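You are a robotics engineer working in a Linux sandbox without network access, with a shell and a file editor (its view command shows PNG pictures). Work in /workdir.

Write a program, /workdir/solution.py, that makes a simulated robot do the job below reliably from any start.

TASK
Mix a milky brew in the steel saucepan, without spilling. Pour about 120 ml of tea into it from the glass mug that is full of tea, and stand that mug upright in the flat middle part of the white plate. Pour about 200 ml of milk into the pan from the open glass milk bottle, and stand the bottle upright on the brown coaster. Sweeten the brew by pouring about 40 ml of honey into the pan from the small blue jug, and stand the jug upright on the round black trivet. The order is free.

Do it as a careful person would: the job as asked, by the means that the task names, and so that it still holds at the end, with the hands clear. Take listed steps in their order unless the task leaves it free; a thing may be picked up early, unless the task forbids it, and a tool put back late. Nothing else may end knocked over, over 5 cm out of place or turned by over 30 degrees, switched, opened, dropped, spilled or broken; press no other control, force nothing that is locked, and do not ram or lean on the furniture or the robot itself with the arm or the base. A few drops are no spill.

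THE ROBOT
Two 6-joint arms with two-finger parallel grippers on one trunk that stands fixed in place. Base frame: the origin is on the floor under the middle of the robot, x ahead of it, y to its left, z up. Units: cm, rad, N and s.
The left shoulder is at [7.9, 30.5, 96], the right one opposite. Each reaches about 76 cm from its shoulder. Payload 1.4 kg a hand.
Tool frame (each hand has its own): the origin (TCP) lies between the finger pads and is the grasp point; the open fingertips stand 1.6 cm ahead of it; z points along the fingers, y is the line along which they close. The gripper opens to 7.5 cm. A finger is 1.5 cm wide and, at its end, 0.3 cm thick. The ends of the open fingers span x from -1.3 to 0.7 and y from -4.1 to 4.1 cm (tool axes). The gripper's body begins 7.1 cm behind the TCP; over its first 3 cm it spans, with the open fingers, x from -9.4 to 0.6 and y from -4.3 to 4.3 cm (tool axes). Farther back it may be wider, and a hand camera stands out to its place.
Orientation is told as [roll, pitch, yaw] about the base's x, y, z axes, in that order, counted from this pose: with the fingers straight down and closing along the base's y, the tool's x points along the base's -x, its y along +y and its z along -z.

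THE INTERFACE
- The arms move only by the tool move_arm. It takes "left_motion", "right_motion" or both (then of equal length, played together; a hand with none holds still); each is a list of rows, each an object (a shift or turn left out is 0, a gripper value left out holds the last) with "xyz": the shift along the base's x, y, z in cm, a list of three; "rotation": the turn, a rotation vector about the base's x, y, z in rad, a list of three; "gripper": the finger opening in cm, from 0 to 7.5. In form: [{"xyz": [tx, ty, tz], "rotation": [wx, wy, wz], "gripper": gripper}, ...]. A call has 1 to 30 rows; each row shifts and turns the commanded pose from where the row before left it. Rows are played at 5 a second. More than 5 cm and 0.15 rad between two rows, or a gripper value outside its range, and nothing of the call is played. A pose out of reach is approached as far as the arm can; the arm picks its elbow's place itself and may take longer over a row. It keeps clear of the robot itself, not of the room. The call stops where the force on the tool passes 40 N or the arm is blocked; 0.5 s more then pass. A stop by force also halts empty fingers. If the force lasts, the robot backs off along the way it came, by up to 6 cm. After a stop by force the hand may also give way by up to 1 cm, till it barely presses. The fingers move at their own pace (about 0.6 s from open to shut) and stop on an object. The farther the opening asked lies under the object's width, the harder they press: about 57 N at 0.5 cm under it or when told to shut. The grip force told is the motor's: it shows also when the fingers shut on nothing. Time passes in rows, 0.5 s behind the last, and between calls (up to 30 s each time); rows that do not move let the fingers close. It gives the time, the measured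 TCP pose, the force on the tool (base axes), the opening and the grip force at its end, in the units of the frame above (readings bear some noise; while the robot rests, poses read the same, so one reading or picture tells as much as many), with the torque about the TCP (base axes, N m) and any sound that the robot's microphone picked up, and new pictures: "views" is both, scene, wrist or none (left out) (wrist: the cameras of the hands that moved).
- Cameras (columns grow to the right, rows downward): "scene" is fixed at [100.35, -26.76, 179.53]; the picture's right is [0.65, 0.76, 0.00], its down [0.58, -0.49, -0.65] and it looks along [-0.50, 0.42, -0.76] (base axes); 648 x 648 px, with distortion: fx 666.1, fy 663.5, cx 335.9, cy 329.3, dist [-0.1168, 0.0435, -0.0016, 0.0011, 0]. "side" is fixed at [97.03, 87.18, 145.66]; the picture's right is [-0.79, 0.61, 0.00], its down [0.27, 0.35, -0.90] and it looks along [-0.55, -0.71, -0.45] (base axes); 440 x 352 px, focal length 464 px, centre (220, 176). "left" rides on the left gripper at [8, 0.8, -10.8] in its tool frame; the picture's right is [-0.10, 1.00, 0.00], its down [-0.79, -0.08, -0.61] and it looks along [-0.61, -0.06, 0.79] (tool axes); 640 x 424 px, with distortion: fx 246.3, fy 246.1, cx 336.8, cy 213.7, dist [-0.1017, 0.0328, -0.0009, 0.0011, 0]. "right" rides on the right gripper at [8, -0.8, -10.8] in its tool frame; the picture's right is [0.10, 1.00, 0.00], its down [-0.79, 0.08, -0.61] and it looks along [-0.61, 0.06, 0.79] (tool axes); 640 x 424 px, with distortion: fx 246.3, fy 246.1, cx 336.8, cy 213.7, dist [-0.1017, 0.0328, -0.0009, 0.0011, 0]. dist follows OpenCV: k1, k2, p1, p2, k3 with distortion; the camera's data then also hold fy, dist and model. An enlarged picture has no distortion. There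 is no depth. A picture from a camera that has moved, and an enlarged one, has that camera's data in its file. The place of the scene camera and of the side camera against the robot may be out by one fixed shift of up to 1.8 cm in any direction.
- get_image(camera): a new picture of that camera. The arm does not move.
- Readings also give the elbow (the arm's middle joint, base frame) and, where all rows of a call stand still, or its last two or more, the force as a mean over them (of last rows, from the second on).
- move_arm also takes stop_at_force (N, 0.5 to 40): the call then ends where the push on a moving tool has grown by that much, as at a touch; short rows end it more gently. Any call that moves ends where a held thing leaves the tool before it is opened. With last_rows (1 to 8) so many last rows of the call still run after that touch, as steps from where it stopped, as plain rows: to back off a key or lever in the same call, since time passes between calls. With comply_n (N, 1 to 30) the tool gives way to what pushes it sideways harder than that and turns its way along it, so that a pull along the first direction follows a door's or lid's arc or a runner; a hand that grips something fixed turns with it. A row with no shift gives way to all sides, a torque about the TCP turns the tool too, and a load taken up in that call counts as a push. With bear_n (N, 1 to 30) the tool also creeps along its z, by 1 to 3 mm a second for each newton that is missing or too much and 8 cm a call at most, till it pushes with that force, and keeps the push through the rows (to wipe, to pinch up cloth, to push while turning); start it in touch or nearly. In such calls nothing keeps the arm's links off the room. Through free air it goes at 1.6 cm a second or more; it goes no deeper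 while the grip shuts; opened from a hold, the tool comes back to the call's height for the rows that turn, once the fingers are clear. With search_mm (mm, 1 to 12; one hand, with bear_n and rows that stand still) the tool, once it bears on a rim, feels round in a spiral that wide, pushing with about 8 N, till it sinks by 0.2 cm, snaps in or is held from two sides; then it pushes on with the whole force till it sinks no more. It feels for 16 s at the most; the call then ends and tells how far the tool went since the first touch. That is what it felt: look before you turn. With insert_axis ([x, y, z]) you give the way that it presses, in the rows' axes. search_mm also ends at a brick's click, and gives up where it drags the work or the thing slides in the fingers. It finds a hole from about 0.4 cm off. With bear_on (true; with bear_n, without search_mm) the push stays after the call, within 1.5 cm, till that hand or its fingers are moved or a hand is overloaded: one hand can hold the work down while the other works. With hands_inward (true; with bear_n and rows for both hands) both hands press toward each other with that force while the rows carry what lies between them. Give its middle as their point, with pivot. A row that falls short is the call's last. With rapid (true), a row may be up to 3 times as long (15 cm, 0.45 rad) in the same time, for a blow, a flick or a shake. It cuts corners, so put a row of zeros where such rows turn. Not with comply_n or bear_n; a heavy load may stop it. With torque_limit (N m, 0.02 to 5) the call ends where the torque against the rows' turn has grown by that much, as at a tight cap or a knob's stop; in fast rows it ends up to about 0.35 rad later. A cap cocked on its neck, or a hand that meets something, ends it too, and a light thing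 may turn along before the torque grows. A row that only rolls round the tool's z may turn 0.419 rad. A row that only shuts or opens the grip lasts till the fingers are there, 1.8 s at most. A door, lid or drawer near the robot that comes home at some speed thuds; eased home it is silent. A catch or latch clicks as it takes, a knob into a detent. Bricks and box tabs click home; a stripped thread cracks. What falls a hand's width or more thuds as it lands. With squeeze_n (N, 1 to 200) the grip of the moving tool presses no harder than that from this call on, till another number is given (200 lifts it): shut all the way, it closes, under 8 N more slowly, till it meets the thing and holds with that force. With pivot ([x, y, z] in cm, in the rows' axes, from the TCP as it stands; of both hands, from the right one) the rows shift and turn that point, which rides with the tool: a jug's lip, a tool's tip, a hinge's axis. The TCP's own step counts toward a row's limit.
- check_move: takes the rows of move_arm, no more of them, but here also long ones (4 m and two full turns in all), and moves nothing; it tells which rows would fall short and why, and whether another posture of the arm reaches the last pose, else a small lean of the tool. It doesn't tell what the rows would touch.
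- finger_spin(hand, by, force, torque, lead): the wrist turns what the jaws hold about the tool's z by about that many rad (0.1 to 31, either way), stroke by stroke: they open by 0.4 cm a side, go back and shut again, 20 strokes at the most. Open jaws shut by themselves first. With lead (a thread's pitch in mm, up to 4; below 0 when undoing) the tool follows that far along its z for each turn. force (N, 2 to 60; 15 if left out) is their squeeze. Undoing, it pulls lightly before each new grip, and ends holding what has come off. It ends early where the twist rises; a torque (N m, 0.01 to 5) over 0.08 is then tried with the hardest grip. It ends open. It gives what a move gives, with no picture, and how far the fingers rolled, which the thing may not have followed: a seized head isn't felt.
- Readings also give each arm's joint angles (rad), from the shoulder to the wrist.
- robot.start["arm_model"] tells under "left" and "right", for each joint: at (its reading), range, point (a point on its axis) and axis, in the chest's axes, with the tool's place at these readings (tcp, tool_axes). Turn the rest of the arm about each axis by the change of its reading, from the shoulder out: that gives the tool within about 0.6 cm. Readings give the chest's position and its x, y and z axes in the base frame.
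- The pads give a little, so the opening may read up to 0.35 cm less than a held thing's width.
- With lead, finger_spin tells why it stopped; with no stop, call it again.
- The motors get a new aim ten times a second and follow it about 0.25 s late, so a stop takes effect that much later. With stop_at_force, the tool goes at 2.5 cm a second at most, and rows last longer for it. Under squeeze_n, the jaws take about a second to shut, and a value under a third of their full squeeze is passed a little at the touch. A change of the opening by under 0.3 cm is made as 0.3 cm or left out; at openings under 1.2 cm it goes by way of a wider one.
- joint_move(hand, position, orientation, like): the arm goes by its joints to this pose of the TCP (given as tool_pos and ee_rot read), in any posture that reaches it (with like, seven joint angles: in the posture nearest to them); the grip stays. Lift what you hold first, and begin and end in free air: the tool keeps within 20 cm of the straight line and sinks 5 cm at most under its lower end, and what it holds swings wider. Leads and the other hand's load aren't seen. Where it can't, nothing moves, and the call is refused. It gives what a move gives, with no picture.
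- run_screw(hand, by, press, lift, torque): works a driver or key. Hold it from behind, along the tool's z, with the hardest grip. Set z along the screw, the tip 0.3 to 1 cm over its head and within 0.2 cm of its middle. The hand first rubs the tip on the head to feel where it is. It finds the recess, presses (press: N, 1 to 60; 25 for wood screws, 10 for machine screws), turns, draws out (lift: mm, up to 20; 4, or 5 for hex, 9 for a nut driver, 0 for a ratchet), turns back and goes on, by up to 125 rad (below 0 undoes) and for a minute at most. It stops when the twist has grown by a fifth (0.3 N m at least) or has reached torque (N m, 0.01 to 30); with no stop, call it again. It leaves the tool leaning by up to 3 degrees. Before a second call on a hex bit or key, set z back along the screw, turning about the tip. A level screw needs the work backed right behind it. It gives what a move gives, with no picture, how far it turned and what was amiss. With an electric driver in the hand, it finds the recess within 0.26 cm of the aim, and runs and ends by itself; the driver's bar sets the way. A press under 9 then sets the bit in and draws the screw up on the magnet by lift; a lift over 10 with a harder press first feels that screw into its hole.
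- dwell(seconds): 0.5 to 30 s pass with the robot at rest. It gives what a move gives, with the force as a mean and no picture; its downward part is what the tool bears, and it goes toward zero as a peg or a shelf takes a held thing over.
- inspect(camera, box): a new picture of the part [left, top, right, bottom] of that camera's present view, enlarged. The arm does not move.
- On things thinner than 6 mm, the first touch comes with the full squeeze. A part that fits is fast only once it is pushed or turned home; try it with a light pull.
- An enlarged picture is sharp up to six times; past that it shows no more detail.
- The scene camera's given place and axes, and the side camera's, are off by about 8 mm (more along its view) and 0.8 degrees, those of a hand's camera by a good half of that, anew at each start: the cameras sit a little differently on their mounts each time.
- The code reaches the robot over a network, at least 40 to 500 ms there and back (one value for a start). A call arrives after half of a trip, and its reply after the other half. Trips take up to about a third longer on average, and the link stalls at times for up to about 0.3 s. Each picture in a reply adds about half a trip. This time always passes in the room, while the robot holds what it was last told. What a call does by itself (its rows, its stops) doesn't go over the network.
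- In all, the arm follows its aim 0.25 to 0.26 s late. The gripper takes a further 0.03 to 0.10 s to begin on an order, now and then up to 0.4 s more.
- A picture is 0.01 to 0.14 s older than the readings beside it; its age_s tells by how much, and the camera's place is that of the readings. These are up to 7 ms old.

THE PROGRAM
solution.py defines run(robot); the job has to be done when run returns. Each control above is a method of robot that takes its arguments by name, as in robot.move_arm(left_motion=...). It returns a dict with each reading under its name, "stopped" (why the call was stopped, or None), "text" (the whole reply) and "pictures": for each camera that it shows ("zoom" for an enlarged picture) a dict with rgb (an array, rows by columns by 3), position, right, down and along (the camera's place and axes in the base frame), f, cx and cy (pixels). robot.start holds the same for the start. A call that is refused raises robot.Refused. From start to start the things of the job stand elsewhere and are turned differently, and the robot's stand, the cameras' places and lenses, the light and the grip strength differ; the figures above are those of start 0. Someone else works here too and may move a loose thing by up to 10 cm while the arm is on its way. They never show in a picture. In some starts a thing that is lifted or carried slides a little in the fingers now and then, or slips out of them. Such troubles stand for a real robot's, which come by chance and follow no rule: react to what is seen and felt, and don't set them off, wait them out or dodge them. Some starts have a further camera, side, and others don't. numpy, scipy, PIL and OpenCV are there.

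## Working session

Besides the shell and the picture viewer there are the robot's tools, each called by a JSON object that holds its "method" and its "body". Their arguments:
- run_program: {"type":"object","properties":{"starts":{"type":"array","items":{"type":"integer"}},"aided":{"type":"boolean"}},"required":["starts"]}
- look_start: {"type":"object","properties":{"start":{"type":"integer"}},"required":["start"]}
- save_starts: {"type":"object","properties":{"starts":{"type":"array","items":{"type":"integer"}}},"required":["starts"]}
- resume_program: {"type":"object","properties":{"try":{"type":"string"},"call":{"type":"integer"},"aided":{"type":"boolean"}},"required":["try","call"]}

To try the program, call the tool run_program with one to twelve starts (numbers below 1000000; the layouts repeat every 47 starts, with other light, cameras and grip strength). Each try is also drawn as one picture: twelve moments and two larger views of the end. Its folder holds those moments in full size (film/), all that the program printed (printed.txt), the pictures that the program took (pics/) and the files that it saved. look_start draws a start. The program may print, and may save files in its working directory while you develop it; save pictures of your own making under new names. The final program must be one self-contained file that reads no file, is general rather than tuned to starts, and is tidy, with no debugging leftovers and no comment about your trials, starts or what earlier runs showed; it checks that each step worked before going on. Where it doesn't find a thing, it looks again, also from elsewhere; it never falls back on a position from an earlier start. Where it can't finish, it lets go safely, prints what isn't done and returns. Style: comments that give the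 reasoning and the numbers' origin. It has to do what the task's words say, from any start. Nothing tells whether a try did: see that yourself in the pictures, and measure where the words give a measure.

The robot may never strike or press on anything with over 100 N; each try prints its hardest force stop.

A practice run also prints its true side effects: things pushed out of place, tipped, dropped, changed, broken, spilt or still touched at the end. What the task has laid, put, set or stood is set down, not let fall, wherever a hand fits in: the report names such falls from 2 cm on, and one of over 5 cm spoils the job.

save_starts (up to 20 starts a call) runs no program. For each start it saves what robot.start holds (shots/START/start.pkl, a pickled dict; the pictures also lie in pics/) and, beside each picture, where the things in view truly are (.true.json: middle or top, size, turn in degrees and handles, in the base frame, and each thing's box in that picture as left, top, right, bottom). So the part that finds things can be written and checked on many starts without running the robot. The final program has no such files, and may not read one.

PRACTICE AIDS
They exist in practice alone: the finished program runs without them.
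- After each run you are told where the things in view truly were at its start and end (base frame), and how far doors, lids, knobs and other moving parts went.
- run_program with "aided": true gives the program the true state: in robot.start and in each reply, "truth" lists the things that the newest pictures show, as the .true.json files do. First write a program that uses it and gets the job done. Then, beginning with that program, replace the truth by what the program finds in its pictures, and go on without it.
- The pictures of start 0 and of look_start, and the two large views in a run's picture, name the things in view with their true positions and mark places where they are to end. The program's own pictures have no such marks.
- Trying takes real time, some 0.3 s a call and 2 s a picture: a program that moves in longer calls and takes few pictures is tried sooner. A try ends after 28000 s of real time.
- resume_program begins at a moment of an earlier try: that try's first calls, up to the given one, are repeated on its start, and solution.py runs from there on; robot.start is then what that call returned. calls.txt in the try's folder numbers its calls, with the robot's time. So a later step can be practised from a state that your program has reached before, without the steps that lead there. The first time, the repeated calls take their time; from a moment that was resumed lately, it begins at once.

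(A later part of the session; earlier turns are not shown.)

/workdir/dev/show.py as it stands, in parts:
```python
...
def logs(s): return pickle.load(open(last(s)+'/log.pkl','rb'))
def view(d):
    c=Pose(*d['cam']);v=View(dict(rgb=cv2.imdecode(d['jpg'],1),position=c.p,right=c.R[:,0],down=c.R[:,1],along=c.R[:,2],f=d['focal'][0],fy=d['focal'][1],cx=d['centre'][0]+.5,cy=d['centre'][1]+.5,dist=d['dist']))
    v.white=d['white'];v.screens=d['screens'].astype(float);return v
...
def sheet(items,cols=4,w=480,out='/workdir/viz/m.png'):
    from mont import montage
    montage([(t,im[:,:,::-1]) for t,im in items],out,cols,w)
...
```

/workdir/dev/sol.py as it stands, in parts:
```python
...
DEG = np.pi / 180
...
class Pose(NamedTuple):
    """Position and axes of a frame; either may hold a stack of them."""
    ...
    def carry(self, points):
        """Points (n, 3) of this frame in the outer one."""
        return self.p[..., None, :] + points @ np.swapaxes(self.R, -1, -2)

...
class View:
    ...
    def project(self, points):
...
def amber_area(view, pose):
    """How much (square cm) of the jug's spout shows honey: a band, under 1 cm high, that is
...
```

```bash
cd /workdir/src; sed -n 241,464p g_cook.py; cd ../dev; cat spy.py p11.py build.sh
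```

```text
        arm.settle(0.4, 3)

    def tip(self, arm, pour, tilts, volume):
        """Tilts the vessel to each of `tilts`, one a row, while it empties down to `volume`."""
        path = arm.mover().tool_for(pour.vessel_at(np.asarray(tilts)))
        weights = np.linspace(arm.weight, JOBS[arm.vessel].weight(volume), len(tilts))
        arm.aim, arm.weight = path.at(-1), weights[-1]
        arm.step_through(arm.commands_for(path, weights))

    def gauge(self, arm, expected, doubt):
        """What the upright vessel holds, ml, given what it should hold and how doubtful that is."""
        arm.wait(1.0)
        view = self.see_hold(arm)
        volume = liquid_volume(view, SHAPES[arm.vessel], arm.load(), expected, doubt)
        keep("gauge", view, arm.vessel, arm.load(), expected=expected, doubt=doubt, volume=volume)  # DEV
        print("gauge", arm.vessel, round(expected), volume and round(volume), np.round(liquid_volume.dev, 2))  # DEV
        return volume

    def pour_by_level(self, arm, pour):
        """Pours in portions. The vessel's shape tells the tilt that leaves a given amount in it, but
        the hand's true tilt is some degrees off, and a degree is 7 ml of tea or 16 ml of milk. So a
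        little over half is poured first, and the level after it tells how far off the tilt is."""
        name, shape, job = arm.vessel, SHAPES[arm.vessel], JOBS[arm.vessel]
        tilts = np.arange(110, 30, -0.5) * DEG
        stays = shape.retained(tilts)
        ready, rate, bias = {"mug": (42, 1.5, 0.0), "bottle": (70, 0.8, 1.0)}[name] * np.array(DEG)
        held = self.left.get(name, job.usual)
        self.left[name] = self.gauge(arm, held, 0.1 * job.usual) or held
        goal = self.full.setdefault(name, self.left[name]) - job.millilitres
        for _ in range(4):
            held = self.left[name]
            if held - goal < 0.08 * job.millilitres:
                break
            expected = max(goal + 0.03 * (held - goal), held - 0.55 * job.millilitres if held - goal > 0.8 * job.millilitres else 0)
            top = min(np.interp(expected, stays, tilts) + bias, (job.steepest + 8) * DEG)
            self.check_hold(arm, pour)
            self.lean(arm, pour, pour.tilts[0], ready)
            self.left[name] = expected
            # A brisk tilt makes a stream that leaves the lip instead of running down the wall.
            self.tip(arm, pour, np.r_[np.linspace(ready, top - 10 * rate, 4)[1:], top - rate * np.arange(10)[::-1], top, top], expected)
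            print("top", name, round(top / DEG, 1), "read", round(np.arccos(arm.load().R[2, 2]) / DEG, 1))  # DEV
            self.tip(arm, pour, top - np.array([4, 11, 18, 25, 30, 33]) * DEG, expected)
            self.lean(arm, pour, top - 33 * DEG, pour.tilts[0])
            self.left[name] = self.gauge(arm, expected, 0.25 * job.millilitres) or expected
            arm.weight = job.weight(self.left[name])
            bias = top - np.interp(self.left[name], stays, tilts) + 2 * DEG * (held - self.left[name] < 5)
        say(name, round(self.full[name]), "->", round(self.full[name] - self.left[name]), "bias", round(bias / DEG, 1), end="; ")  # DEV

    def pour_honey(self, arm, pour):
        """The jug hides its level, so it is tilted until honey shows in its spout. The first degree
        beyond that brings the honey to the lip, and each further one pours 2.5 ml."""
        name, job = arm.vessel, JOBS[arm.vessel]
        self.check_hold(arm, pour)
        if name not in self.full:
            self.lean(arm, pour, pour.tilts[0], 55 * DEG)
            areas, tilts = [0.0], [55 * DEG]
            while areas[-1] < 0.3 and tilts[-1] < 74 * DEG:
                tilts.append(tilts[-1] + 2 * DEG)
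                self.tip(arm, pour, [tilts[-1]] * 3, job.usual)
                areas.append(amber_area(self.see_hold(arm), arm.load()))
                print("amber", round(tilts[-1] / DEG), round(np.arccos(arm.load().R[2, 2]) / DEG, 1), round(areas[-1], 2))  # DEV
            onset = np.interp(0.3, areas[-2:], tilts[-2:])
            self.full[name], self.honey_top = job.usual, onset + (1 + job.millilitres / 2.5) * DEG
            start = tilts[-1]
        else:
            start = 55 * DEG
            self.lean(arm, pour, pour.tilts[0], start)
        top, self.left[name] = self.honey_top, job.usual - job.millilitres
        self.tip(arm, pour, np.linspace(start, top, 10)[1:], job.usual - job.millilitres / 2)
        for _ in range(2):
            arm.wait(1.5)
            self.see_hold(arm)
            self.tip(arm, pour, [top] * 3, self.left[name])
        print("top jug", round(top / DEG, 1), "read", round(np.arccos(arm.load().R[2, 2]) / DEG, 1))  # DEV
        say("jug top", round(top / DEG, 1), end="; ")  # DEV
        self.tip(arm, pour, top - np.arange(1, 7) * 4 * DEG, self.left[name])
        arm.wait(2.0)  # the last thread of honey breaks off
        self.lean(arm, pour, top - 24 * DEG, pour.tilts[0])

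    # ------------------------------------------------------------ putting down

    def put(self, arm):
        name, job, rest_at = arm.vessel, JOBS[arm.vessel], self.errand.rest_at
        self.see_hold(arm)
        grasp = self.errand.grasp._replace(hold=arm.hold)
        self.stand = stand = plan_on_mat(grasp, self.things) if rest_at is None else best_stand(grasp, rest_at, self.things)
        print("put", name, stand.pose.p, round(stand.worth, 2))  # DEV
        self.travel(arm, slides(grasp.mover().tool_for(stand.pose), stand.lift).at(0))
        arm.settle(0.4)
        self.see_hold(arm)
        self.sight_load(arm)
        goal = arm.mover().tool_for(stand.pose)
        arm.go(chain(slides(goal, stand.lift).at(slice(1, -1)), goal.shifted(0.8 * UP)), 0.8)
        arm.settle(0.25)
        # The hand stops making up for the weight as it sinks, so whatever is below takes it over.
        path, weights = line(arm.aim, goal.shifted(-0.7 * UP), 10), np.linspace(1.3, 0, 10).clip(0, 1) * arm.weight
        arm.aim, arm.weight = path.at(-1), 0.0
        arm.step_through(arm.commands_for(path, weights))
        load = arm.load()
        print("down", load.p - stand.pose.p, load.R[:2, 2] / DEG, round(arm.borne(), 1))  # DEV
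        # A vessel that has slid down in the fingers touches early, and one that has slid up late.
        if not -1.5 < load.p[2] - stand.pose.p[2] < 2.0 + 0.5 * self.setbacks:
            arm.weight = job.weight(self.left.get(name))
            raise Trouble(f"the {name} came down {load.p[2] - stand.pose.p[2]:.1f} cm off the height of its place")
        arm.go(arm.pose, 0.5)
        self.things[name] = upright(np.r_[load.p[:2], stand.pose.p[2]], azimuth_of(load.R[:, 0]))
        arm.vessel = None
        self.withdraw(arm)
        self.eyes.confirm(name)
        if self.on_mat(name):
            self.eyes.settled.add(name)

    def withdraw(self, arm):
        """Opens the hand, draws it off the way that was planned for this grip, and parks the arm."""
        arm.weight = 0.0
        arm.grip(OPEN)
        above = arm.aim.shifted(self.errand.grasp.grip.drop * UP)
        arm.go(slides(above, self.stand.way).at(slice(None, None, -1)), 1.0)
        self.park(arm)

    # ------------------------------------------------------------ the course of the job

    def on_mat(self, name):
        job = JOBS[name]
        return (name in self.things and job.mat in self.things
                and np.hypot(*(self.things[name].p - self.things[job.mat].p)[:2]) < job.leeway + 2.0)

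    def unfinished(self):
        return [name for name in JOBS if name not in self.poured or not self.on_mat(name)]

    def preference(self, grasp):
        """What counts for a grasp besides room: that it hasn't failed, and shows the liquid's level."""
        failed = sum(other.hand == grasp.hand and np.allclose(other.hold.R, grasp.hold.R) for other in self.failures)
        bare = np.mean(~SHAPES[grasp.vessel].labelled(azimuth_of(grasp.eye()) + span(55 * DEG, 5 * DEG), 5.0, 0.3))
        return -0.3 * failed - (0.0 if grasp.vessel in self.poured else 4 * max(0.2 - bare, 0))

    def choose(self):
        """The next errand: in the order of JOBS, unless a vessel is hemmed in and another isn't."""
        # The strip of worktop that the jug first stands in is bare, and so are the vessels' first places.
        spots = [pose.p * [1, 1, 0] + COUNTER * UP for name, pose in self.first_places.items() if name in JOBS]
        errands = []
        for name in self.unfinished():
            if {name, "pan", JOBS[name].mat} <= set(self.things):
                strip = self.first_places.get("jug", self.things[name]).p + grid([0], span(24, 6), [0])
                errands.append(plan_errand(name, self.things, name not in self.poured, np.vstack([strip, *spots]), self.preference))
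                e = errands[-1]  # DEV
                print("errand", name, round(e.worth, 2), e.grasp.hand, e.grasp.grip.height, e.pours, e.rest_at and e.rest_at.p)  # DEV
                if errands[-1].tightest() > -0.3:
                    break
        return max((errand for errand in errands if errand.tightest() > -0.9), key=Errand.tightest, default=None)

    def holder(self):
        return next((arm for arm in self.arms.values() if arm.vessel), None)

    def recover(self):
        """After trouble, a vessel that is still held stays so, but after the third setback it is to
        go back. Empty hands draw off, and the map is made anew."""
        if self.holder():
            self.setbacks += 1
            if self.setbacks > 2:
                self.take_back()
            for camera in self.eyes.fixed:
                self.eyes.search_missing(camera)
            return
        name = None
        if self.errand:
            arm, name = self.arms[self.errand.grasp.hand], self.errand.grasp.vessel
            if arm.lost:  # it is looked for below where it was
                load, arm.lost = arm.lost[1], None
                self.things[name] = upright(np.r_[load.p[:2], self.eyes.height_at(name, load.p)], azimuth_of(load.R[:, 0]))
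            if arm.opening < OPEN - 0.3 or (name in self.things and np.hypot(*(self.things[name].p - arm.pose.p)[:2]) < 6):
                self.failures.append(self.errand.grasp)
                self.withdraw(arm)
        for arm in self.arms.values():
            if len(self.things) < len(SHAPES) and not self.is_parked(arm):
                arm.go(arm.aim.shifted(max(lookout(arm.hand).p[2] - arm.aim.p[2], 0) * UP))  # above whatever is lost
            self.park(arm)
        if name in self.things:
            self.eyes.confirm(name)
        self.eyes.refresh()
        self.survey()

    def run_errand(self):
        """Carries on with the vessel in hand, or takes the next. Tells whether there was one."""
        arm = self.holder()
        if arm is None:
            if self.eyes.refresh() and len(self.things) < len(SHAPES):
                self.survey()
            self.errand = self.choose()
            if self.errand is None:
                return False
            arm = self.arms[self.errand.grasp.hand]
            self.take(self.errand.grasp)
        if self.errand.pours and arm.vessel not in self.poured:
            self.pour(arm)
        self.put(arm)
        return True

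    def begin(self):
        for arm in self.arms.values():
            self.fold(arm)
        self.survey()

    def work(self):
        prepare, errands, troubles = self.begin, 0, 0
        while (errands < ERRANDS and troubles < TROUBLES) or (self.holder() and troubles < TROUBLES + 4):
            if troubles >= TROUBLES:
                self.take_back()
            try:
                if prepare:
                    prepare()
                prepare = None
                if not self.run_errand():
                    break
                errands += 1
            except Trouble as trouble:
                say("Trouble:", trouble)  # DEV
                prepare, troubles = self.recover, troubles + 1
        for name in self.unfinished():
            say("Not done:", name)  # DEV


def run(robot):
    Cook(robot).work()


# ---- development wrapper
import pickle, sys, traceback, time
WAIT={}
np.set_printoptions(precision=2, suppress=True, linewidth=220)
exec('''NAMES={'glass mug':'mug','steel saucepan':'pan','glass milk bottle':'bottle','milk jug':'jug','white plate':'plate','coaster':'coaster','trivet':'trivet'}''')
def truth_map(truth):
    T={}
    for t in truth or []:
        n=NAMES.get(t['name'])
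        if not n or n in T: continue
        c=np.array(t.get('centre',t.get('top')),float);y=np.radians(t['yaw'])
        c=c-heading(y)*{'mug':1.2,'pan':9.2,'jug':1.85}.get(n,0);c[2]=t['foot_top_z'][0] if 'foot_top_z' in t else 90
        T[n]=upright(c,y)
    return T
LOG=[];OUT=[sys.stdout];VIEWS=[]
TR=[0]
def say(*a,**k):
    print(*[str(x)[:90] for x in a],file=OUT[0],**k);print(*a)
    TR[0]+=a[0]=='Trouble:'
    if TR[0]>=7 and a[0]=='Trouble:': raise RuntimeError('dev stop')
def jpg(rgb): return cv2.imencode('.jpg',rgb,[cv2.IMWRITE_JPEG_QUALITY,96,cv2.IMWRITE_JPEG_SAMPLING_FACTOR,cv2.IMWRITE_JPEG_SAMPLING_FACTOR_444])[1]
def keep(tag,view,name=None,pose=None,**more):
    "log a view with a fitted pose"
    if not hasattr(view,'_jpg'): view._jpg=jpg(view.rgb)
    VIEWS.append(dict(tag=tag,call=len(LOG),jpg=view._jpg,cam=tuple(view.camera),focal=view.focal,centre=view.centre,dist=view.dist,white=view.white,
        screens=view.screens.astype(np.float32),name=name,pose=None if pose is None else tuple(pose),**more))
    return len(VIEWS)-1
class Spy:
    def __init__(s,robot): s._r=robot;s.start=robot.start;s.Refused=robot.Refused;s.truth=truth_map(robot.start.get('truth'));s.raw=robot.start.get('truth')
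    def __getattr__(s,k):
        f=getattr(s._r,k)
        def g(**kw):
            if len(LOG)>760: raise RuntimeError('dev cap')
            t0=time.time();r=f(**kw);WAIT[k]=WAIT.get(k,0)+time.time()-t0;s.last=r;LOG.append((k,kw,{a:b for a,b in r.items() if a!='pictures'}))
            if r.get('truth'): s.truth.update(truth_map(r['truth']));s.raw=r['truth']
            if k=='move_arm':
                h='left' if 'left_motion' in kw else 'right'
                print(f"   #{len(LOG)} t={r['time_s']} {h} n={len(kw[h+'_motion'])}",np.array(r[h+'_tool_pos']),'F',np.array(r[h+'_contact_force']),'w',r[h+'_grip_width'],r[h+'_grasp_force'],r['stopped'] or '',
                      *[f'{a}: {b}' for a,b in r.items() if not a.startswith(('left_','right_','chest')) and a not in('pictures','text','time_s','stopped','truth') and 'allow a turn' not in a])
            return r
        return g
_run=globals().get('run')
def run(robot):
    OUT[0]=sys.stdout;sys.stdout=open('out.txt','w')
    try: (globals().get('main') or _run)(Spy(robot))
    except Exception: traceback.print_exc(file=sys.stdout);print(traceback.format_exc(limit=-2)[-400:],file=OUT[0])
    print('wait',{k:round(v) for k,v in WAIT.items()},'cpu',round(time.process_time()))
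    pickle.dump((LOG,VIEWS),open('log.pkl','wb'));sys.stdout.close();sys.stdout=OUT[0]
def main(robot):
    C=Cook(robot)
    _s=C.survey
    def survey():
        _s()
        if robot.truth and not hasattr(C,'told'):
            C.told=1
            for n,p in C.things.items(): print('map',n,p.p-robot.truth[n].p,round(wrap(azimuth_of(p.R[:,0])-azimuth_of(robot.truth[n].R[:,0]))/DEG))
    C.survey=survey
    C.work()
    say('t',round(max(a.time for a in C.arms.values())),'calls',len(LOG))
#!/bin/bash
cd /workdir/src; cat [a-g]_*.py > ../dev/sol.py; cat ../dev/sol.py "${@/#/../dev/}" > ../solution.py
```

```bash
cd /workdir/dev; cp -r ../src src_030; cat t54.py; echo ------; cat t53.py; echo -----; cat t52.py; echo ----; cat show.py; cat ed.py
```

```text
from show import *
import re
sh=SHAPES['bottle']
def contrast(view,pose,inset=0.12):
    inner, outer = pose.carry(sh.label_borders(inset))
    seen = view.sees(inner) & (((outer - pose.p) * [1, 1, 0] * unit(view.eye - outer)).sum(1) > 0.25 * sh.width)
    if not seen.any(): return 0,0
    redder = view.colour(outer[seen], 0.75) - view.colour(inner[seen], 0.75)
    return np.tanh(redder[..., 1] / 0.3).sum() / (seen.sum() + 2),seen.sum()
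def parts(v,p):
    patch=p.carry(sh.patch);pl=v.sees(patch)
    return (on_edges(v,sh,p,False),likeness(v,sh,patch[pl]).mean() if pl.any() else .5,*contrast(v,p))
rows=[];rng=np.random.default_rng(0)
for r in sorted(glob.glob('/workdir/runs/030*')):
    r=r.split('/')[-1];L,V=logs(r);txt=open(f'/workdir/runs/{r}/out.txt').read()
    maperr={m[0]:np.array(m[1].split(),float) for m in re.findall(r'^map (\w+) \[(.*?)\]',txt,re.M)};last=None
    for i,d in enumerate(V):
        if d['name']!='bottle' or d['tag'].split()[-1] not in('scene','side') or d['call']<25: continue
        T=[t for t in L[d['call']-1][2].get('truth') or [] if 'bottle' in t['name']]
        if not T: continue
        t=T[0];key=(d['tag'],tuple(t['centre']))
        if key==last: continue
        last=key
        v=view(d);tp=upright(np.array(t['centre'])-9.4*UP+maperr['bottle'],t['yaw']*DEG)
        g=Pose(*d['load']) if 'load' in d else upright(tp.p+rng.normal(0,.7,3)*[1,1,0],t['yaw']*DEG+rng.normal(0,.07))
        tilt=0.04 if 'load' in d else 0.015
        a,sa=locate(v,sh,g,2.0,tilt);a2,sa2=by_labels(v,sh,a,0.8,10*DEG,tilt);b,sb=by_labels(v,sh,g,2.5,10*DEG,tilt)
        def err(p):
            e=middle_of(sh,p)-middle_of(sh,tp);ray=unit(middle_of(sh,tp)-v.eye);return np.linalg.norm(e-ray*(ray@e))
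        side=unit(np.cross(tp.p-v.eye,UP));gf=g.shifted(side*5.5*rng.choice([-1,1]));f,sf=by_labels(v,sh,gf,2.0,10*DEG,tilt);f2,_=locate(v,sh,gf,1.5,tilt)
        rows.append((r,i,d['tag'],[(err(p),*parts(v,p)) for p in (a,a2,b,f,f2)]))
        print(r[4:],i,d['tag'],*['| e%.1f %.2f %.2f %.2f n%d'%x for x in rows[-1][3]][:4],flush=True)
pickle.dump(rows,open('/tmp/t54.pkl','wb'))
------
from show import *
import re
NM={'glass mug':'mug','steel saucepan':'pan','glass milk bottle':'bottle','milk jug':'jug','white plate':'plate','coaster':'coaster','trivet':'trivet'}
OFF={'mug':[1.2,0,6.05],'jug':[1.85,0,5],'bottle':[0,0,9.4]}
def level_shift(view,seen,expected,sh=2.,sv=.7,so=.3):
    ray=unit(expected-view.eye);A=np.eye(3)-np.outer(ray,ray);S=np.diag([sh,sh,sv])**2
    return S@np.linalg.solve(A@S@A+so**2*np.eye(3),A@(seen-expected))
rows=[]
for r in sorted(glob.glob('/workdir/runs/029*')+glob.glob('/workdir/runs/030*')):
    r=r.split('/')[-1];L,V=logs(r);txt=open(f'/workdir/runs/{r}/out.txt').read()
    maperr={m[0]:np.array(m[1].split(),float) for m in re.findall(r'^map (\w+) \[(.*?)\]',txt,re.M)}
    for i,d in enumerate(V):
        if not d['tag'].startswith('load'): continue
        n=d['name'];T={NM.get(t['name']):t for t in L[d['call']-1][2].get('truth') or []}
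        if n not in T: continue
        v=view(d);sh=SHAPES[n];load=Pose(*d['load']);found=Pose(*d['pose']);sure=d['sure'];s2=0
        if n=='bottle':
            f2,s2=by_labels(v,sh,faced(v,sh,found) if 0 else load,2.5,10*DEG,0.04)
        else: f2=found
        tr=np.array(T[n]['centre']);near=min((k for k in ('pan','plate','coaster','trivet') if k in T and k in maperr),key=lambda k:np.hypot(*(np.array(T[k].get('centre',T[k].get('top')))[:2]+[0,9.2*(k=='pan')]-tr[:2])),default=None)
        if near is None: continue
        e0=load.carry(np.array([OFF[n]]))[0]-tr-maperr[near]
        m=middle_of(sh,load);a=at_height(v,middle_of(sh,found),m[2])-m;b=level_shift(v,middle_of(sh,f2),m)
        rows.append((r,i,d['tag'],n,near,e0,e0+a,e0+b,sure,s2,T[n]['tilt']))
pickle.dump(rows,open('/tmp/t53.pkl','wb'))
for cam in('load scene','load side'):
    for n in OFF:
        for overpan in (0,1):
            X=[x for x in rows if x[2]==cam and x[3]==n and (x[4]=='pan')==overpan]
            if X: print(cam,n,'pan' if overpan else 'mat',len(X),*['rms %.2f max %.1f |'%(np.sqrt(np.mean([x[k][:2]@x[k][:2] for x in X])),max(np.hypot(*x[k][:2]) for x in X)) for k in (5,6,7)],'z before',np.mean([x[5][2] for x in X]).round(2),np.std([x[5][2] for x in X]).round(2),'after',np.std([x[7][2] for x in X]).round(2))
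for x in rows:
    if max(np.hypot(*x[6][:2]),np.hypot(*x[7][:2]))>1.3: print(*x[:8],round(x[8],2),round(x[9],2),x[10])
print('bottle sure',sorted((round(x[8],2),round(x[9],2)) for x in rows if x[3]=='bottle'))
-----
from show import *
import sol
sol.print=lambda *a,**k:None
def things_of(run):
    L,V=logs(run);d=[d for d in V if d['tag']=='resect'][-1];return {n:Pose(*p) for n,p in d['things'].items()},L,V
for run,hand,rest in [('030_start33','left',[41.74,30.23,90]),('030_start18','right',[45.05,18.92,90])]:
    T,L,V=things_of(run)
    d=[d for d in V if d['tag']=='hold'][-1] if run.endswith('33') else [d for d in V if d['tag']=='hold' and d['call']<330][-1]
    tool,load=Pose(*d['tool']),Pose(*d['pose']);hold=tool.inverse()@load
    print(run,{n:p.p[:2] for n,p in T.items()},'tool',tool.p,'az',azimuth_of(tool.R[:,2])/DEG,'pitch',np.arcsin(-tool.R[2,2])/DEG)
    del T['jug']
    g=Grasp(hand,'jug',JOBS['jug'].grips[2],hold);st=plan_on_mat(g,T);m=g.mover();end=slides(m.tool_for(st.pose),st.lift).at(0)
    print(st.worth,st.pose.p,st.lift,'end',end.p,azimuth_of(end.R[:,2])/DEG)
    res=[]
    for stops in m.detours(tool,end):
        legs=[sweep(hand,a,b,8+int(np.linalg.norm(b.p-a.p)/2)) for a,b in zip(stops,stops[1:])];path=chain(*legs)
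        room,arm=posture(hand,path);gaps=m.gaps(path,arm,T);i=gaps.argmin()
        who={n:round(float(m.gaps(path.at([i]),arm[[i]],{n:T[n]})[0]),1) for n in T}
        print([s.p for s in stops[1:-1]],'gap %.1f at %d/%d'%(gaps.min(),i,len(gaps)),path.p[i],min(who,key=who.get),'room %.1f'%room.min(),room.argmin(),'ends',gaps[[0,-1]],room[[0,-1]])
----
from sol import *
import pickle,sys,glob
np.set_printoptions(precision=2,suppress=True,linewidth=200)
def last(s): return sorted(glob.glob(f'/workdir/runs/*_start{s}'))[-1] if str(s).isdigit() else sorted(glob.glob(f'/workdir/runs/{s}*'),key=len)[0]
def logs(s): return pickle.load(open(last(s)+'/log.pkl','rb'))
def view(d):
    c=Pose(*d['cam']);v=View(dict(rgb=cv2.imdecode(d['jpg'],1),position=c.p,right=c.R[:,0],down=c.R[:,1],along=c.R[:,2],f=d['focal'][0],fy=d['focal'][1],cx=d['centre'][0]+.5,cy=d['centre'][1]+.5,dist=d['dist']))
    v.white=d['white'];v.screens=d['screens'].astype(float);return v
def dots(im,v,P,col,r=1.2):
    for u in v.project(P):
        if np.abs(u).max()<3000: cv2.circle(im,(int(u[0]*16),int(u[1]*16)),int(r*16),col,-1,cv2.LINE_AA,4)
def drawn(v,items=(),marks=None):
    im=v.rgb[:,:,::-1].copy()
    for n,p in items:
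        P,_=seen_outline(v,SHAPES[n],p);ok=v.sees(P);dots(im,v,P[ok],(0,255,0));dots(im,v,P[~ok],(0,0,255),.8)
    if marks is not None: dots(im,v,np.array(marks),(255,255,0),1)
    return im[::-1,::-1].copy() if v.camera.R[2,1]>0.05 else im
def sheet(items,cols=4,w=480,out='/workdir/viz/m.png'):
    from mont import montage
    montage([(t,im[:,:,::-1]) for t,im in items],out,cols,w)
def pic(d,over=True): return drawn(view(d),[(d['name'],Pose(*d['pose']))] if over and d['pose'] is not None else [],d.get('marks') if over else None)
if __name__=='__main__':
    items=[]
    for s in sys.argv[1].split(','):
        L,V=logs(s);sel=sys.argv[2] if len(sys.argv)>2 else ''
        if sel=='?': print([(i,d['tag'],d['name']) for i,d in enumerate(V)]);continue
        idx=eval(sel) if sel[:1] in '[r' and sel[:2]!='re' and sel[:2]!='ri' and sel else [i for i,d in enumerate(V) if __import__('re').search(sel,f"{d['tag']} {d['name']}")]
        items+=[(f"{s}/{i} {V[i]['tag']}",pic(V[i],len(sys.argv)<6)) for i in idx if i<len(V)]
    if items: sheet(items[:40],*[int(a) for a in sys.argv[3:5]])
def edit(path,*pairs):
    path='/workdir/src/'+path if '/' not in path else path
    s=open(path).read()
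    for p in pairs:
        if len(p)==2:
            assert s.count(p[0])==1,(path,p[0],s.count(p[0]));s=s.replace(*p)
        else:
            a=s.index(p[0]);b=s.index(p[1],a) if p[1] else len(s);s=s[:a]+p[2]+s[b:]
    open(path,'w').write(s)
```

```bash
cd /workdir/dev; cat t22.py; echo -----; cat t29.py; echo ----; cat t43.py; echo ----; cat t56.py; echo ----; cat t57.py; cat t55.py
```

```text
from sol import *
from t4 import tm as truth
import sys,time,builtins
np.set_printoptions(precision=1,suppress=True,linewidth=200)
import sol
sol.print=lambda *a,**k:None
def rt(m,a,b,T):
    legs,safe=m.route(a,b,T);return m.dev
def sim(s):
    C=Cook.__new__(Cook);C.things=T=dict(truth(s));C.first_places=dict(T);C.poured=set();C.failures=[];out=[];t0=time.time();worst=9
    for _ in range(10):
        e=C.choose()
        if e is None: break
        g=e.grasp;n=g.vessel;h=g.hand;m=g.mover();st=best_stand(g,T[n],T,[JOBS[n].mat]);goal=m.tool_for(st.pose)
        rooms=[rt(Mover(h),lookout(h),slides(goal,st.way).at(0),T)]
        at=slides(goal,st.lift).at(0);del T[n]
        if e.pours:
            P=plan_pour(g,T);to=m.tool_for(P.vessel_at(P.tilts[0]));rooms.append(rt(m,at,to,T));at=to;C.poured.add(n)
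        st=plan_on_mat(g,T) if e.rest_at is None else best_stand(g,e.rest_at,T);goal=m.tool_for(st.pose)
        rooms.append(rt(m,at,slides(goal,st.lift).at(0),T));T[n]=st.pose
        rooms.append(rt(Mover(h),slides(goal,st.way).at(0),lookout(h),T))
        out.append(f"{n[0]}{h[0].upper()}{'p' if e.pours else ''}{'' if e.rest_at is None else '>'} {e.tightest():.1f}"+''.join(f' {i}{r}' for i,r in enumerate(rooms) if r[0]>0.6))
    print(s,' | '.join(out),C.unfinished() or '',f'{time.time()-t0:.0f}s',flush=True)
for s in eval(sys.argv[1]): sim(s)
-----
from sol import *
from t4 import tm as truth
import sys,time,sol
sol.print=lambda *a,**k:None
def sim(s,H):
    job=JOBS['bottle'];JOBS['bottle']=job._replace(grips=(job.grips[0]._replace(height=H,drop=10.8-H),))
    C=Cook.__new__(Cook);C.things=T=dict(truth(s));C.first_places=dict(T);C.poured={'jug','mug'};C.failures=[];out=[]
    for n in('jug','mug'): T[n]=upright(T[JOBS[n].mat].p+JOBS[n].seat*UP,np.pi)
    for _ in range(4):
        e=C.choose()
        if e is None: break
        g=e.grasp;n=g.vessel;h=g.hand;a=best_stand(g,T[n],T,[JOBS[n].mat]).worth;del T[n];p=9
        if e.pours: p=plan_pour(g,T).worth;C.poured.add(n)
        st=plan_on_mat(g,T) if e.rest_at is None else best_stand(g,e.rest_at,T);T[n]=st.pose
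        out.append(f"{h[0].upper()}{'p' if e.pours else ''}{'' if e.rest_at is None else '>'}{np.degrees(np.arcsin(-g.hold.R[2,2])):.0f} {a:.1f} {p:.1f} {st.worth:.1f}")
    return ' | '.join(out)+str(C.unfinished() or '')
for s in eval(sys.argv[1]): print(s,'  ##  '.join(sim(s,H) for H in eval(sys.argv[2])),flush=True)
----
from show import *
sh=SHAPES['bottle'];D=pickle.load(open('/tmp/t41.pkl','rb'))
TR={1:[10.33,2.36],12:[10.25,4.19],14:[10.46,6.56,4.34],15:[10.3,4.55],16:[10.3,5.24,3.7],20:[10.25,3.35],21:[10.46,5.63,4.6],22:[10.49,5.3,4.04],23:[10.52,6.26,4.6],24:[10.19,3.29,1,1,1],27:[10.55,6.56,4.6],8:[10.55,4.04,1.73]}
for s,T in TR.items():
    print(s,*[f"{sh.volume(z):.0f}:{liquid_volume(view(d),sh,Pose(*d['pose']),337 if k==0 else 200,30 if k==0 else 60) or -1:.0f} {np.round(liquid_volume.dev,2)}" for k,(z,d) in enumerate(zip(T,D[f'029_start{s}']))])
----
from show import *
OFF={'mug':[1.2,0,6.05],'jug':[1.85,0,5],'bottle':[0,0,9.4]}
D=pickle.load(open('/tmp/t55.pkl','rb'))
for (r,h),X in D.items():
    Y=[]
    for x in X:
        if not Y or np.linalg.norm(x['c']-Y[-1]['c'])>1.5: Y.append(x)
    if len(Y)<8: continue
    R=chain(*[Pose(*x['read']) for x in Y]);q=joint_angles(h,R);P=np.array([Pose(*x['hold']).carry(np.array([OFF[x['n']]]))[0] for x in Y]);ax=np.array([x['hold'][1][:,2] for x in Y])
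    C=np.array([x['c'] for x in Y]);tilt=np.array([x['tilt'] for x in Y])
    def pred(x,mode):
        T=tool_pose(h,q+x[:6]*DEG*(mode>0))@Pose(x[6:9]*(mode!=1),turn(x[9:12]*DEG*(mode!=1)))
        return T.p+(T.R@P[...,None])[...,0]+x[12:15]*(mode==0),np.arccos((T.R@ax[...,None])[:,2,0])/DEG
    out=[]
    for mode in (0,1,2):
        def f(x):
            c,t=pred(x,mode);return np.r_[(c-C).ravel()/.3,(t-tilt)/2,x/([3]*6+[1]*3+[3]*3+[2]*3)]
        x=least_squares(f,np.zeros(15)+.01).x;c,t=pred(x,mode);out.append('%.2f/%.1f'%(np.sqrt(((c-C)**2).sum(1).mean()),np.std(t-tilt)))
        if mode==1: x1=x
    c,t=pred(np.zeros(15),0);B=np.array([x['bel'] for x in Y])-C
    print(r[:11],h[0],len(Y),'raw %.2f max %.1f'%(np.sqrt(((c-C)**2).sum(1).mean()),np.linalg.norm(c-C,axis=1).max()),'believed sd %.2f'%np.sqrt(B.var(0).sum()),'tool+base,joints,joints+tool',*out,x1[:6].round(1),x[6:12].round(1))
----
from show import *
D=pickle.load(open('/tmp/t55.pkl','rb'))
for (r,h),X in D.items():
    if r[:3]!='030': continue
    L,V=logs(r);last=None;row=[]
    for x in X:
        if x['n']=='jug' or (last is not None and np.linalg.norm(x['c']-last)<1.5): continue
        last=x['c'];d=V[x['i']];v=view(d);load=Pose(*d['pose']);T=Pose(*d['tool'])
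        v.screens=np.vstack([v.screens,thing_screens(x['n'],load)])
        tw=plumb(v)
        if tw is None: row.append(f"{x['n'][0]}T{x['tilt']} b{np.arccos(load.R[2,2])/DEG:.0f} -");continue
        w=turn_vector(tw)/DEG;fw=heading(azimuth_of(T.R[:,2]));left=np.cross(UP,fw)
        row.append(f"{x['n'][0]}T{x['tilt']} b{np.arccos(load.R[2,2])/DEG:.0f} p{np.arccos((tw@load.R)[2,2])/DEG:.0f}({w@left:.1f},{w@fw:.1f})")
    print(r[4:],h[0],' | '.join(row[:9]),flush=True)
from show import *
import re
OFF={'mug':[1.2,0,6.05],'jug':[1.85,0,5],'bottle':[0,0,9.4]};TN={'mug':'glass mug','jug':'milk jug','bottle':'glass milk bottle'}
def rd(r,h): return Pose(np.array(r[h+'_tool_pos'],float),Rotation.from_euler("xyz", r[f"{h}_ee_rot"]).as_matrix() @ np.diag([-1.0, 1.0, -1.0]))
D={}
for r in sorted(glob.glob('/workdir/runs/029*')+glob.glob('/workdir/runs/030*')):
    r=r.split('/')[-1];L,V=logs(r)
    for i,d in enumerate(V):
        if d['tag']!='hold': continue
        h=L[d['call']-1][1]['camera'];n=d['name']
        rep=next(x[2] for x in L[d['call']-1::-1] if h+'_tool_pos' in x[2])
        hold=Pose(*d['tool']).inverse()@Pose(*d['pose']);bel=Pose(*d['pose']).carry(np.array([OFF[n]]))[0]
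        T=[t for t in L[d['call']-1][2].get('truth') or [] if t['name']==TN[n] and np.linalg.norm(np.array(t['centre'])-bel)<7]
        if not T: continue
        t=T[0];R=rd(rep,h)
        D.setdefault((r,h),[]).append(dict(i=i,n=n,read=tuple(R),hold=tuple(hold),c=np.array(t['centre']),tilt=t['tilt'],yaw=t['yaw'],bel=bel,lifted=t['foot_top_z'][0]>92))
pickle.dump(D,open('/tmp/t55.pkl','wb'))
```

```bash
cd /workdir/runs; for d in 029_* 030_*; do echo -n "$d: "; grep '^amber' $d/out.txt | awk '{printf "%s(%s):%s ", $2,$3,$4}'; grep -h "^top jug" $d/out.txt | tr '\n' ' '; echo; done; ls 030_start31; cat 030_start31/printed.txt | head -30
```

```text
029_start1: 
029_start12: 
029_start14: 57(57.4):0.01 59(58.6):0.0 61(60.9):0.01 63(62.8):0.01 65(64.8):0.01 67(67.2):0.01 69(68.8):0.38 top jug 85.6 read 85.5 
029_start15: 57(56.5):0.0 59(58.2):0.0 61(60.4):0.0 63(62.5):0.0 65(64.4):0.06 67(66.5):0.3 69(68.5):0.6 top jug 84.0 read 83.5 
029_start16: 
029_start20: 57(57.3):0.0 59(59.2):0.0 61(61.2):0.0 63(63.6):0.0 65(65.2):0.0 67(67.2):0.0 69(69.4):0.4 top jug 85.5 read 85.7 
029_start21: 
029_start22: 57(56.6):0.06 59(58.7):0.06 61(60.7):0.05 63(62.8):0.05 65(65.0):0.05 67(66.8):0.05 69(68.7):0.58 top jug 84.9 read 85.5 
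029_start23: 57(56.9):0.0 59(58.8):0.0 61(60.9):0.0 63(62.7):0.0 65(64.9):0.0 67(66.7):0.0 69(69.2):0.42 top jug 85.4 read 85.9 
029_start24: 
029_start27: 
029_start8: 
030_start18: 57(51.2):0.01 59(58.7):0.01 61(60.7):0.0 63(62.5):0.0 65(64.5):0.01 57(57.2):0.03 59(58.4):0.02 61(60.6):0.01 63(62.4):0.01 65(65.1):0.0 67(66.8):0.13 69(68.6):0.38 top jug 85.3 read 85.7 
030_start28: 57(56.9):0.0 59(58.6):0.0 61(61.0):0.0 63(62.8):0.0 65(64.8):0.0 67(66.7):0.3 69(68.9):0.56 top jug 84.0 read 84.6 
030_start30: 57(57.0):0.01 59(58.9):0.01 61(60.9):0.01 63(63.4):0.0 65(65.2):0.0 67(67.2):0.12 69(69.1):0.42 top jug 85.2 read 86.2 
030_start31: 57(44.3):0.0 59(58.8):0.0 61(60.8):0.0 63(62.9):0.0 65(64.7):0.0 67(66.8):0.14 69(68.9):0.25 71(70.7):0.19 73(72.5):0.24 75(75.0):0.22 top jug 92.0 read 93.7 
030_start32: 57(56.4):0.05 59(58.4):0.03 61(60.9):0.01 63(62.6):0.04 65(64.7):0.41 top jug 81.4 read 82.1 
030_start33: 57(48.8):0.0 59(59.1):0.0 61(60.8):0.0 63(63.0):0.26 65(64.9):0.25 67(66.9):0.57 top jug 82.3 read 83.7 
030_start36: 57(56.6):0.03 59(58.5):0.05 61(60.6):0.05 63(62.6):0.01 65(64.5):0.05 67(66.6):0.4 top jug 83.4 read 83.7 
030_start38: 57(56.7):0.05 59(58.6):0.05 61(60.6):0.05 63(62.7):0.03 65(64.6):0.13 67(66.6):0.45 top jug 83.1 read 83.6 
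030_start39: 57(57.0):0.13 59(58.8):0.11 61(61.0):0.17 63(62.7):0.3 65(65.1):0.44 top jug 80.0 read 80.5 
030_start40: 57(56.6):0.1 59(58.7):0.12 61(60.6):0.13 63(62.6):0.08 65(64.7):0.24 67(66.6):0.51 top jug 82.5 read 83.2 
030_start41: 57(56.7):0.06 59(59.2):0.07 61(60.9):0.07 63(63.1):0.08 65(64.9):0.31 top jug 81.9 read 82.8 
030_start42: 57(56.7):0.03 59(58.6):0.03 61(60.6):0.01 63(62.9):0.23 65(64.7):0.28 67(66.6):0.64 top jug 82.1 read 82.6 
calls.txt
film
film.png
log.pkl
out.txt
pics
printed.txt
solution.py
jug top 92.0; mug 199 -> 113 bias 4.1; bottle 339 -> 206 bias 7.5; t 595 calls 406
```

```bash
cd /workdir/dev; export OMP_NUM_THREADS=1 OPENBLAS_NUM_THREADS=1; python3 - <<'EOF'
from show import *
L,V=logs('030_start33')
for k,kw,r in L[::-1]:
    if r.get('truth'):
        for t in r['truth']: print(t)
        break
EOF
ls; grep -l -i "honey\|jug" t*.py | tr '\n' ' '
```

```text
{'name': 'glass mug', 'centre': [51.1, 10.9, 96.1], 'size': [10.4, 8.0, 12.1], 'yaw': -135.0, 'tilt': 0, 'foot_top_z': [90.0, 102.1]}
{'name': 'steel saucepan', 'centre': [57.0, 21.0, 96.2], 'size': [37.2, 18.8, 12.4], 'yaw': -90.0, 'tilt': 0, 'foot_top_z': [90.0, 102.4], 'handles': [[57.0, 10.0, 100.8]]}
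{'name': 'white plate', 'top': [45.4, -13.4, 90.8], 'size': [10.0, 10.0], 'yaw': 103.0}
{'name': 'glass milk bottle', 'centre': [56.7, 56.5, 99.4], 'size': [7.2, 7.2, 18.8], 'yaw': -25.0, 'tilt': 0, 'foot_top_z': [90.0, 108.8]}
{'name': 'coaster', 'top': [41.0, 62.5, 90.6], 'size': [8.0, 8.0], 'yaw': 31.0}
{'name': 'milk jug', 'centre': [38.8, 29.2, 98.2], 'size': [11.5, 7.5, 10.0], 'yaw': -21.0, 'tilt': 0, 'foot_top_z': [93.2, 103.2], 'handles': [[43.8, 27.3, 99.6]]}
{'name': 'trivet', 'top': [70.0, 7.0, 91.8], 'size': [11.6, 11.6], 'yaw': -90.0}
{'name': 'coaster', 'centre': [41.0, 62.5, 90.3], 'size': [10.0, 10.0, 0.6], 'yaw': 31.0, 'tilt': 0, 'foot_top_z': [90.0, 90.6]}
{'name': 'teaspoon', 'centre': [45.0, -35.0, 90.7], 'size': [14.0, 2.9, 1.4], 'yaw': 0.0, 'tilt': 0, 'foot_top_z': [90.0, 91.4], 'handles': [[43.1, -35.0, 90.7]]}
{'name': 'trivet', 'centre': [70.0, 7.0, 90.9], 'size': [17.0, 17.0, 1.8], 'yaw': -90.0, 'tilt': 0, 'foot_top_z': [90.0, 91.8]}
build.sh
common.py
common3.py
ctx.sh
ed.py
gapstat.py
ht.py
key.py
keys.py
lib0.py
mk.sh
mkcal.py
mont.py
moves.py
o1.txt
o2.txt
old_f_robot.py
old_g_cook.py
p1.py
p10.py
p11.py
p12.py
p13.py
p13x.py
p2.py
p3.py
p4.py
p5.py
p6.py
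p7.py
p8.py
p9.py
q.py
rect.py
show.py
sl.py
sol.py
sol_old.py
spy.py
src_027
src_028
src_029
src_030
t1.py
t10.py
t11.py
t12.py
t13.py
t14.py
t15.py
t16.py
t2.py
t20.py
t21.py
t22.py
t23.py
t24.py
t25.py
t26.py
t27.py
t28.py
t29.py
t3.py
t30.py
t31.py
t32.py
t33.py
t34.py
t35.py
t36.py
t37.py
t38.py
t39.py
t4.py
t40.py
t41.py
t42.py
t43.py
t44.py
t45.py
t46.py
t47.py
t48.py
t49.py
t5.py
t50.py
t51.py
t52.py
t53.py
t54.py
t55.py
t56.py
t57.py
t6.py
t7.py
t8.py
t9.py
th.py
th2.py
truthmap.py
vis0.py
z.py
zg.py
zj.py
zz.py
t11.py t13.py t14.py t15.py t16.py t2.py t23.py t24.py t25.py t29.py t4.py t5.py t52.py t53.py t55.py t56.py t57.py t6.py th.py truthmap.py 
```

```bash
cd /workdir/dev; export OMP_NUM_THREADS=1 OPENBLAS_NUM_THREADS=1; cat > t58.py <<'EOF'
from show import *
items=[]
for r in sys.argv[1].split(','):
    L,V=logs(r);X=[d for d in V if d['tag']=='hold' and d['name']=='jug']
    X=[(np.arccos(Pose(*d['pose']).R[2,2])/DEG,d) for d in X];X=[x for x in X if 60<x[0]<90][:6]
    for t,d in X:
        v=view(d);p=Pose(*d['pose']);c=v.project(p.carry(np.array([[-3.3,0,9.9]])))[0].astype(int)
        im=v.rgb[max(c[1]-55,0):c[1]+55,c[0]-65:c[0]+65,::-1][::-1,::-1]
        items.append((f"{r[9:]} {t:.0f} {amber_area(v,p):.2f}",cv2.resize(im,None,fx=2.5,fy=2.5,interpolation=cv2.INTER_CUBIC)))
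    items+=[('',np.zeros((275,325,3),np.uint8))]*(6-len(X))
sheet(items,6,300)
EOF
python3 t58.py 030_start33,030_start42,030_start31,030_start28,030_start39
```

```text
/workdir/dev/t58.py:5: RuntimeWarning: invalid value encountered in arccos
  X=[(np.arccos(Pose(*d['pose']).R[2,2])/DEG,d) for d in X];X=[x for x in X if 60<x[0]<90][:6]
```

View /workdir/viz/m.png

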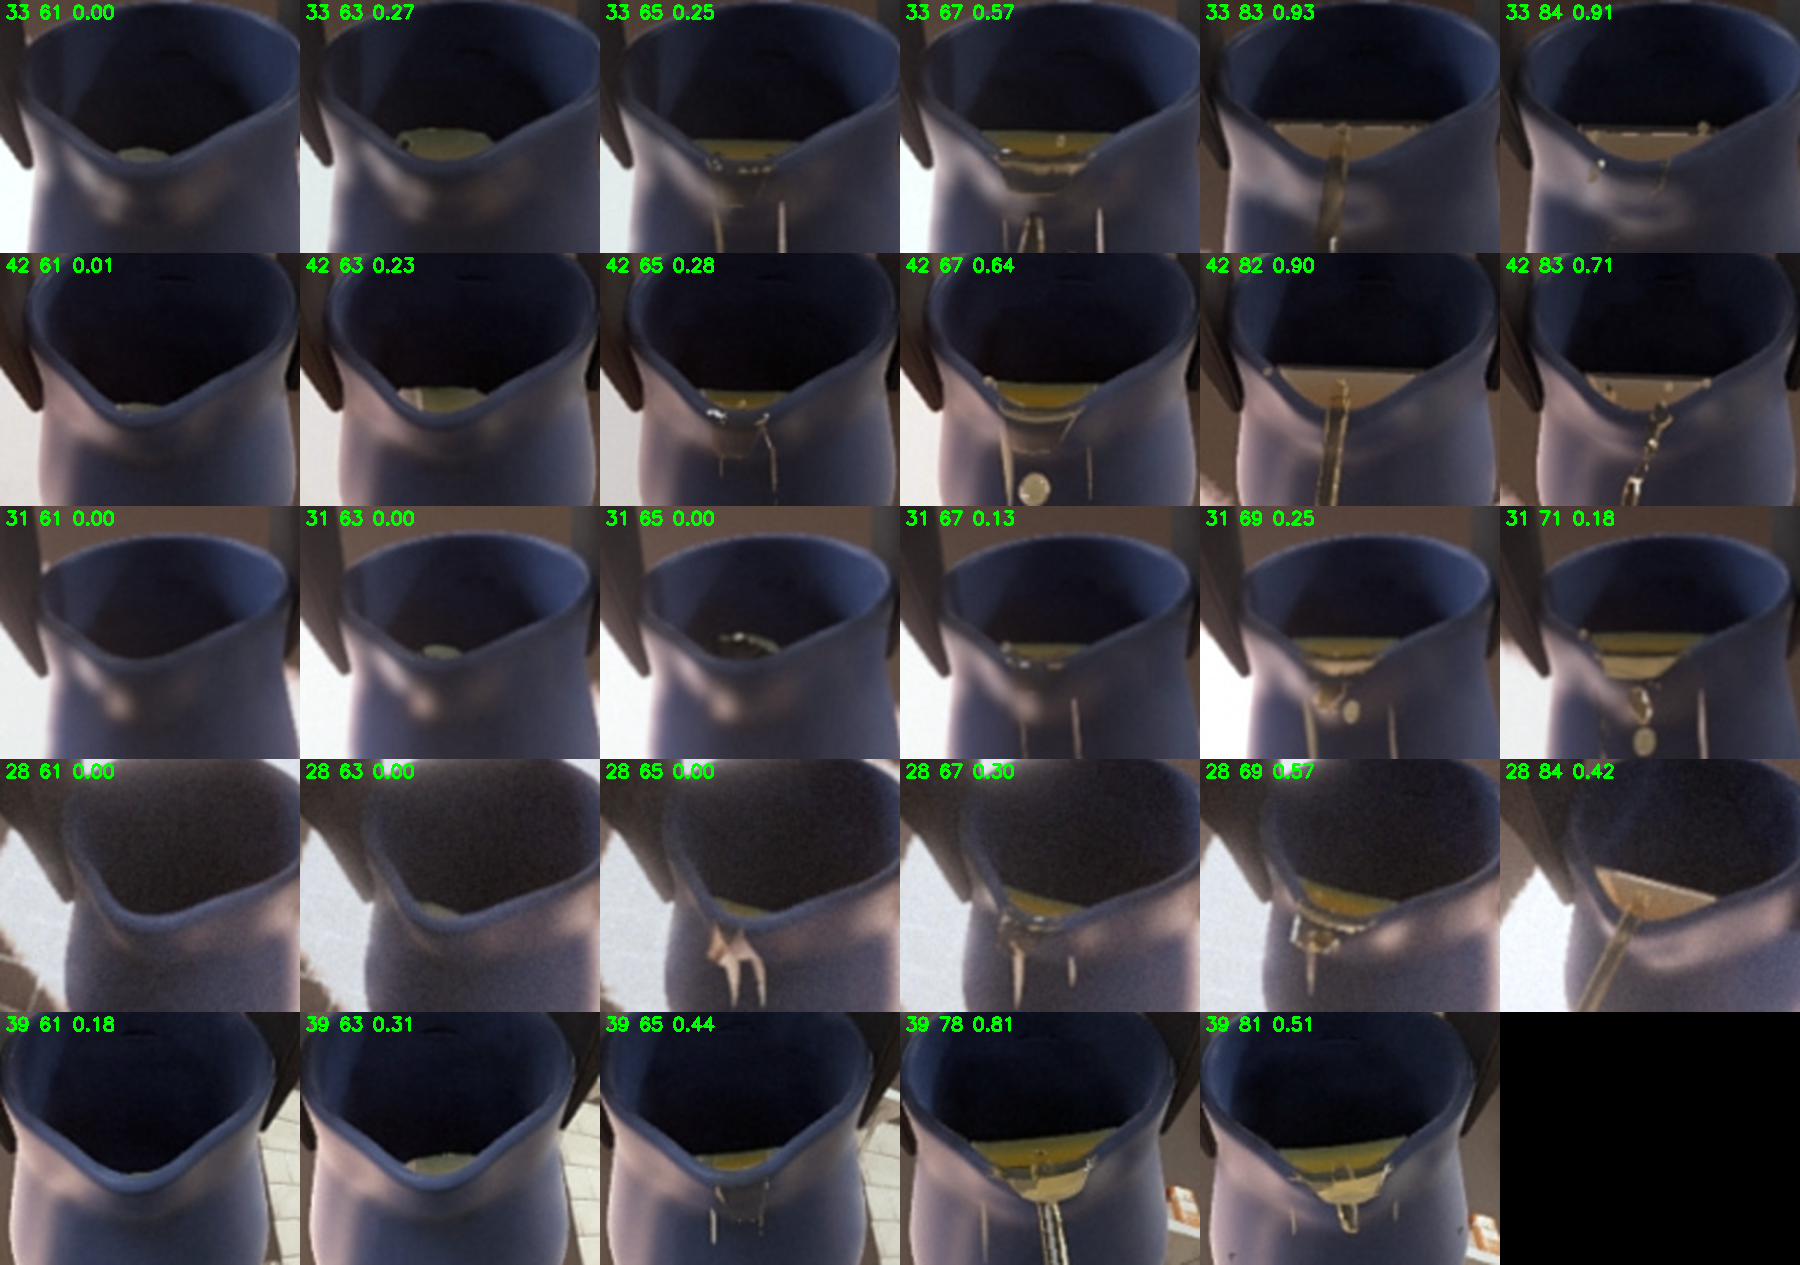

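```bash
cd /workdir/dev; export OMP_NUM_THREADS=1 OPENBLAS_NUM_THREADS=1; cat > t58.py <<'EOF'
from show import *
items=[];D={}
for r in '029_start14,029_start15,029_start20,029_start22,029_start23,030_start18,030_start30,030_start32,030_start36,030_start38,030_start40,030_start41,030_start33,030_start42,030_start31,030_start28,030_start39'.split(','):
    L,V=logs(r);X=[d for d in V if d['tag']=='hold' and d['name']=='jug']
    X=[(np.arccos(min(1,Pose(*d['pose']).R[2,2]))/DEG,d) for d in X];X=[x for x in X if 43<x[0]<77]
    if r=='030_start18': X=X[-7:]
    D[r]=X
    if len(D)>12: continue
    X=X[-5:]
    for t,d in X:
        v=view(d);p=Pose(*d['pose']);c=v.project(p.carry(np.array([[-3.3,0,9.9]])))[0].astype(int)
        im=v.rgb[max(c[1]-50,0):c[1]+30,c[0]-45:c[0]+45,::-1][::-1,::-1]
        items.append((f"{r[9:]} {t:.0f} {amber_area(v,p):.2f}",cv2.resize(im,None,fx=2.5,fy=2.5,interpolation=cv2.INTER_CUBIC)))
pickle.dump(D,open('/tmp/t58.pkl','wb'))
sheet(items,10,190)
EOF
python3 t58.py
```

```text
(no output)
```

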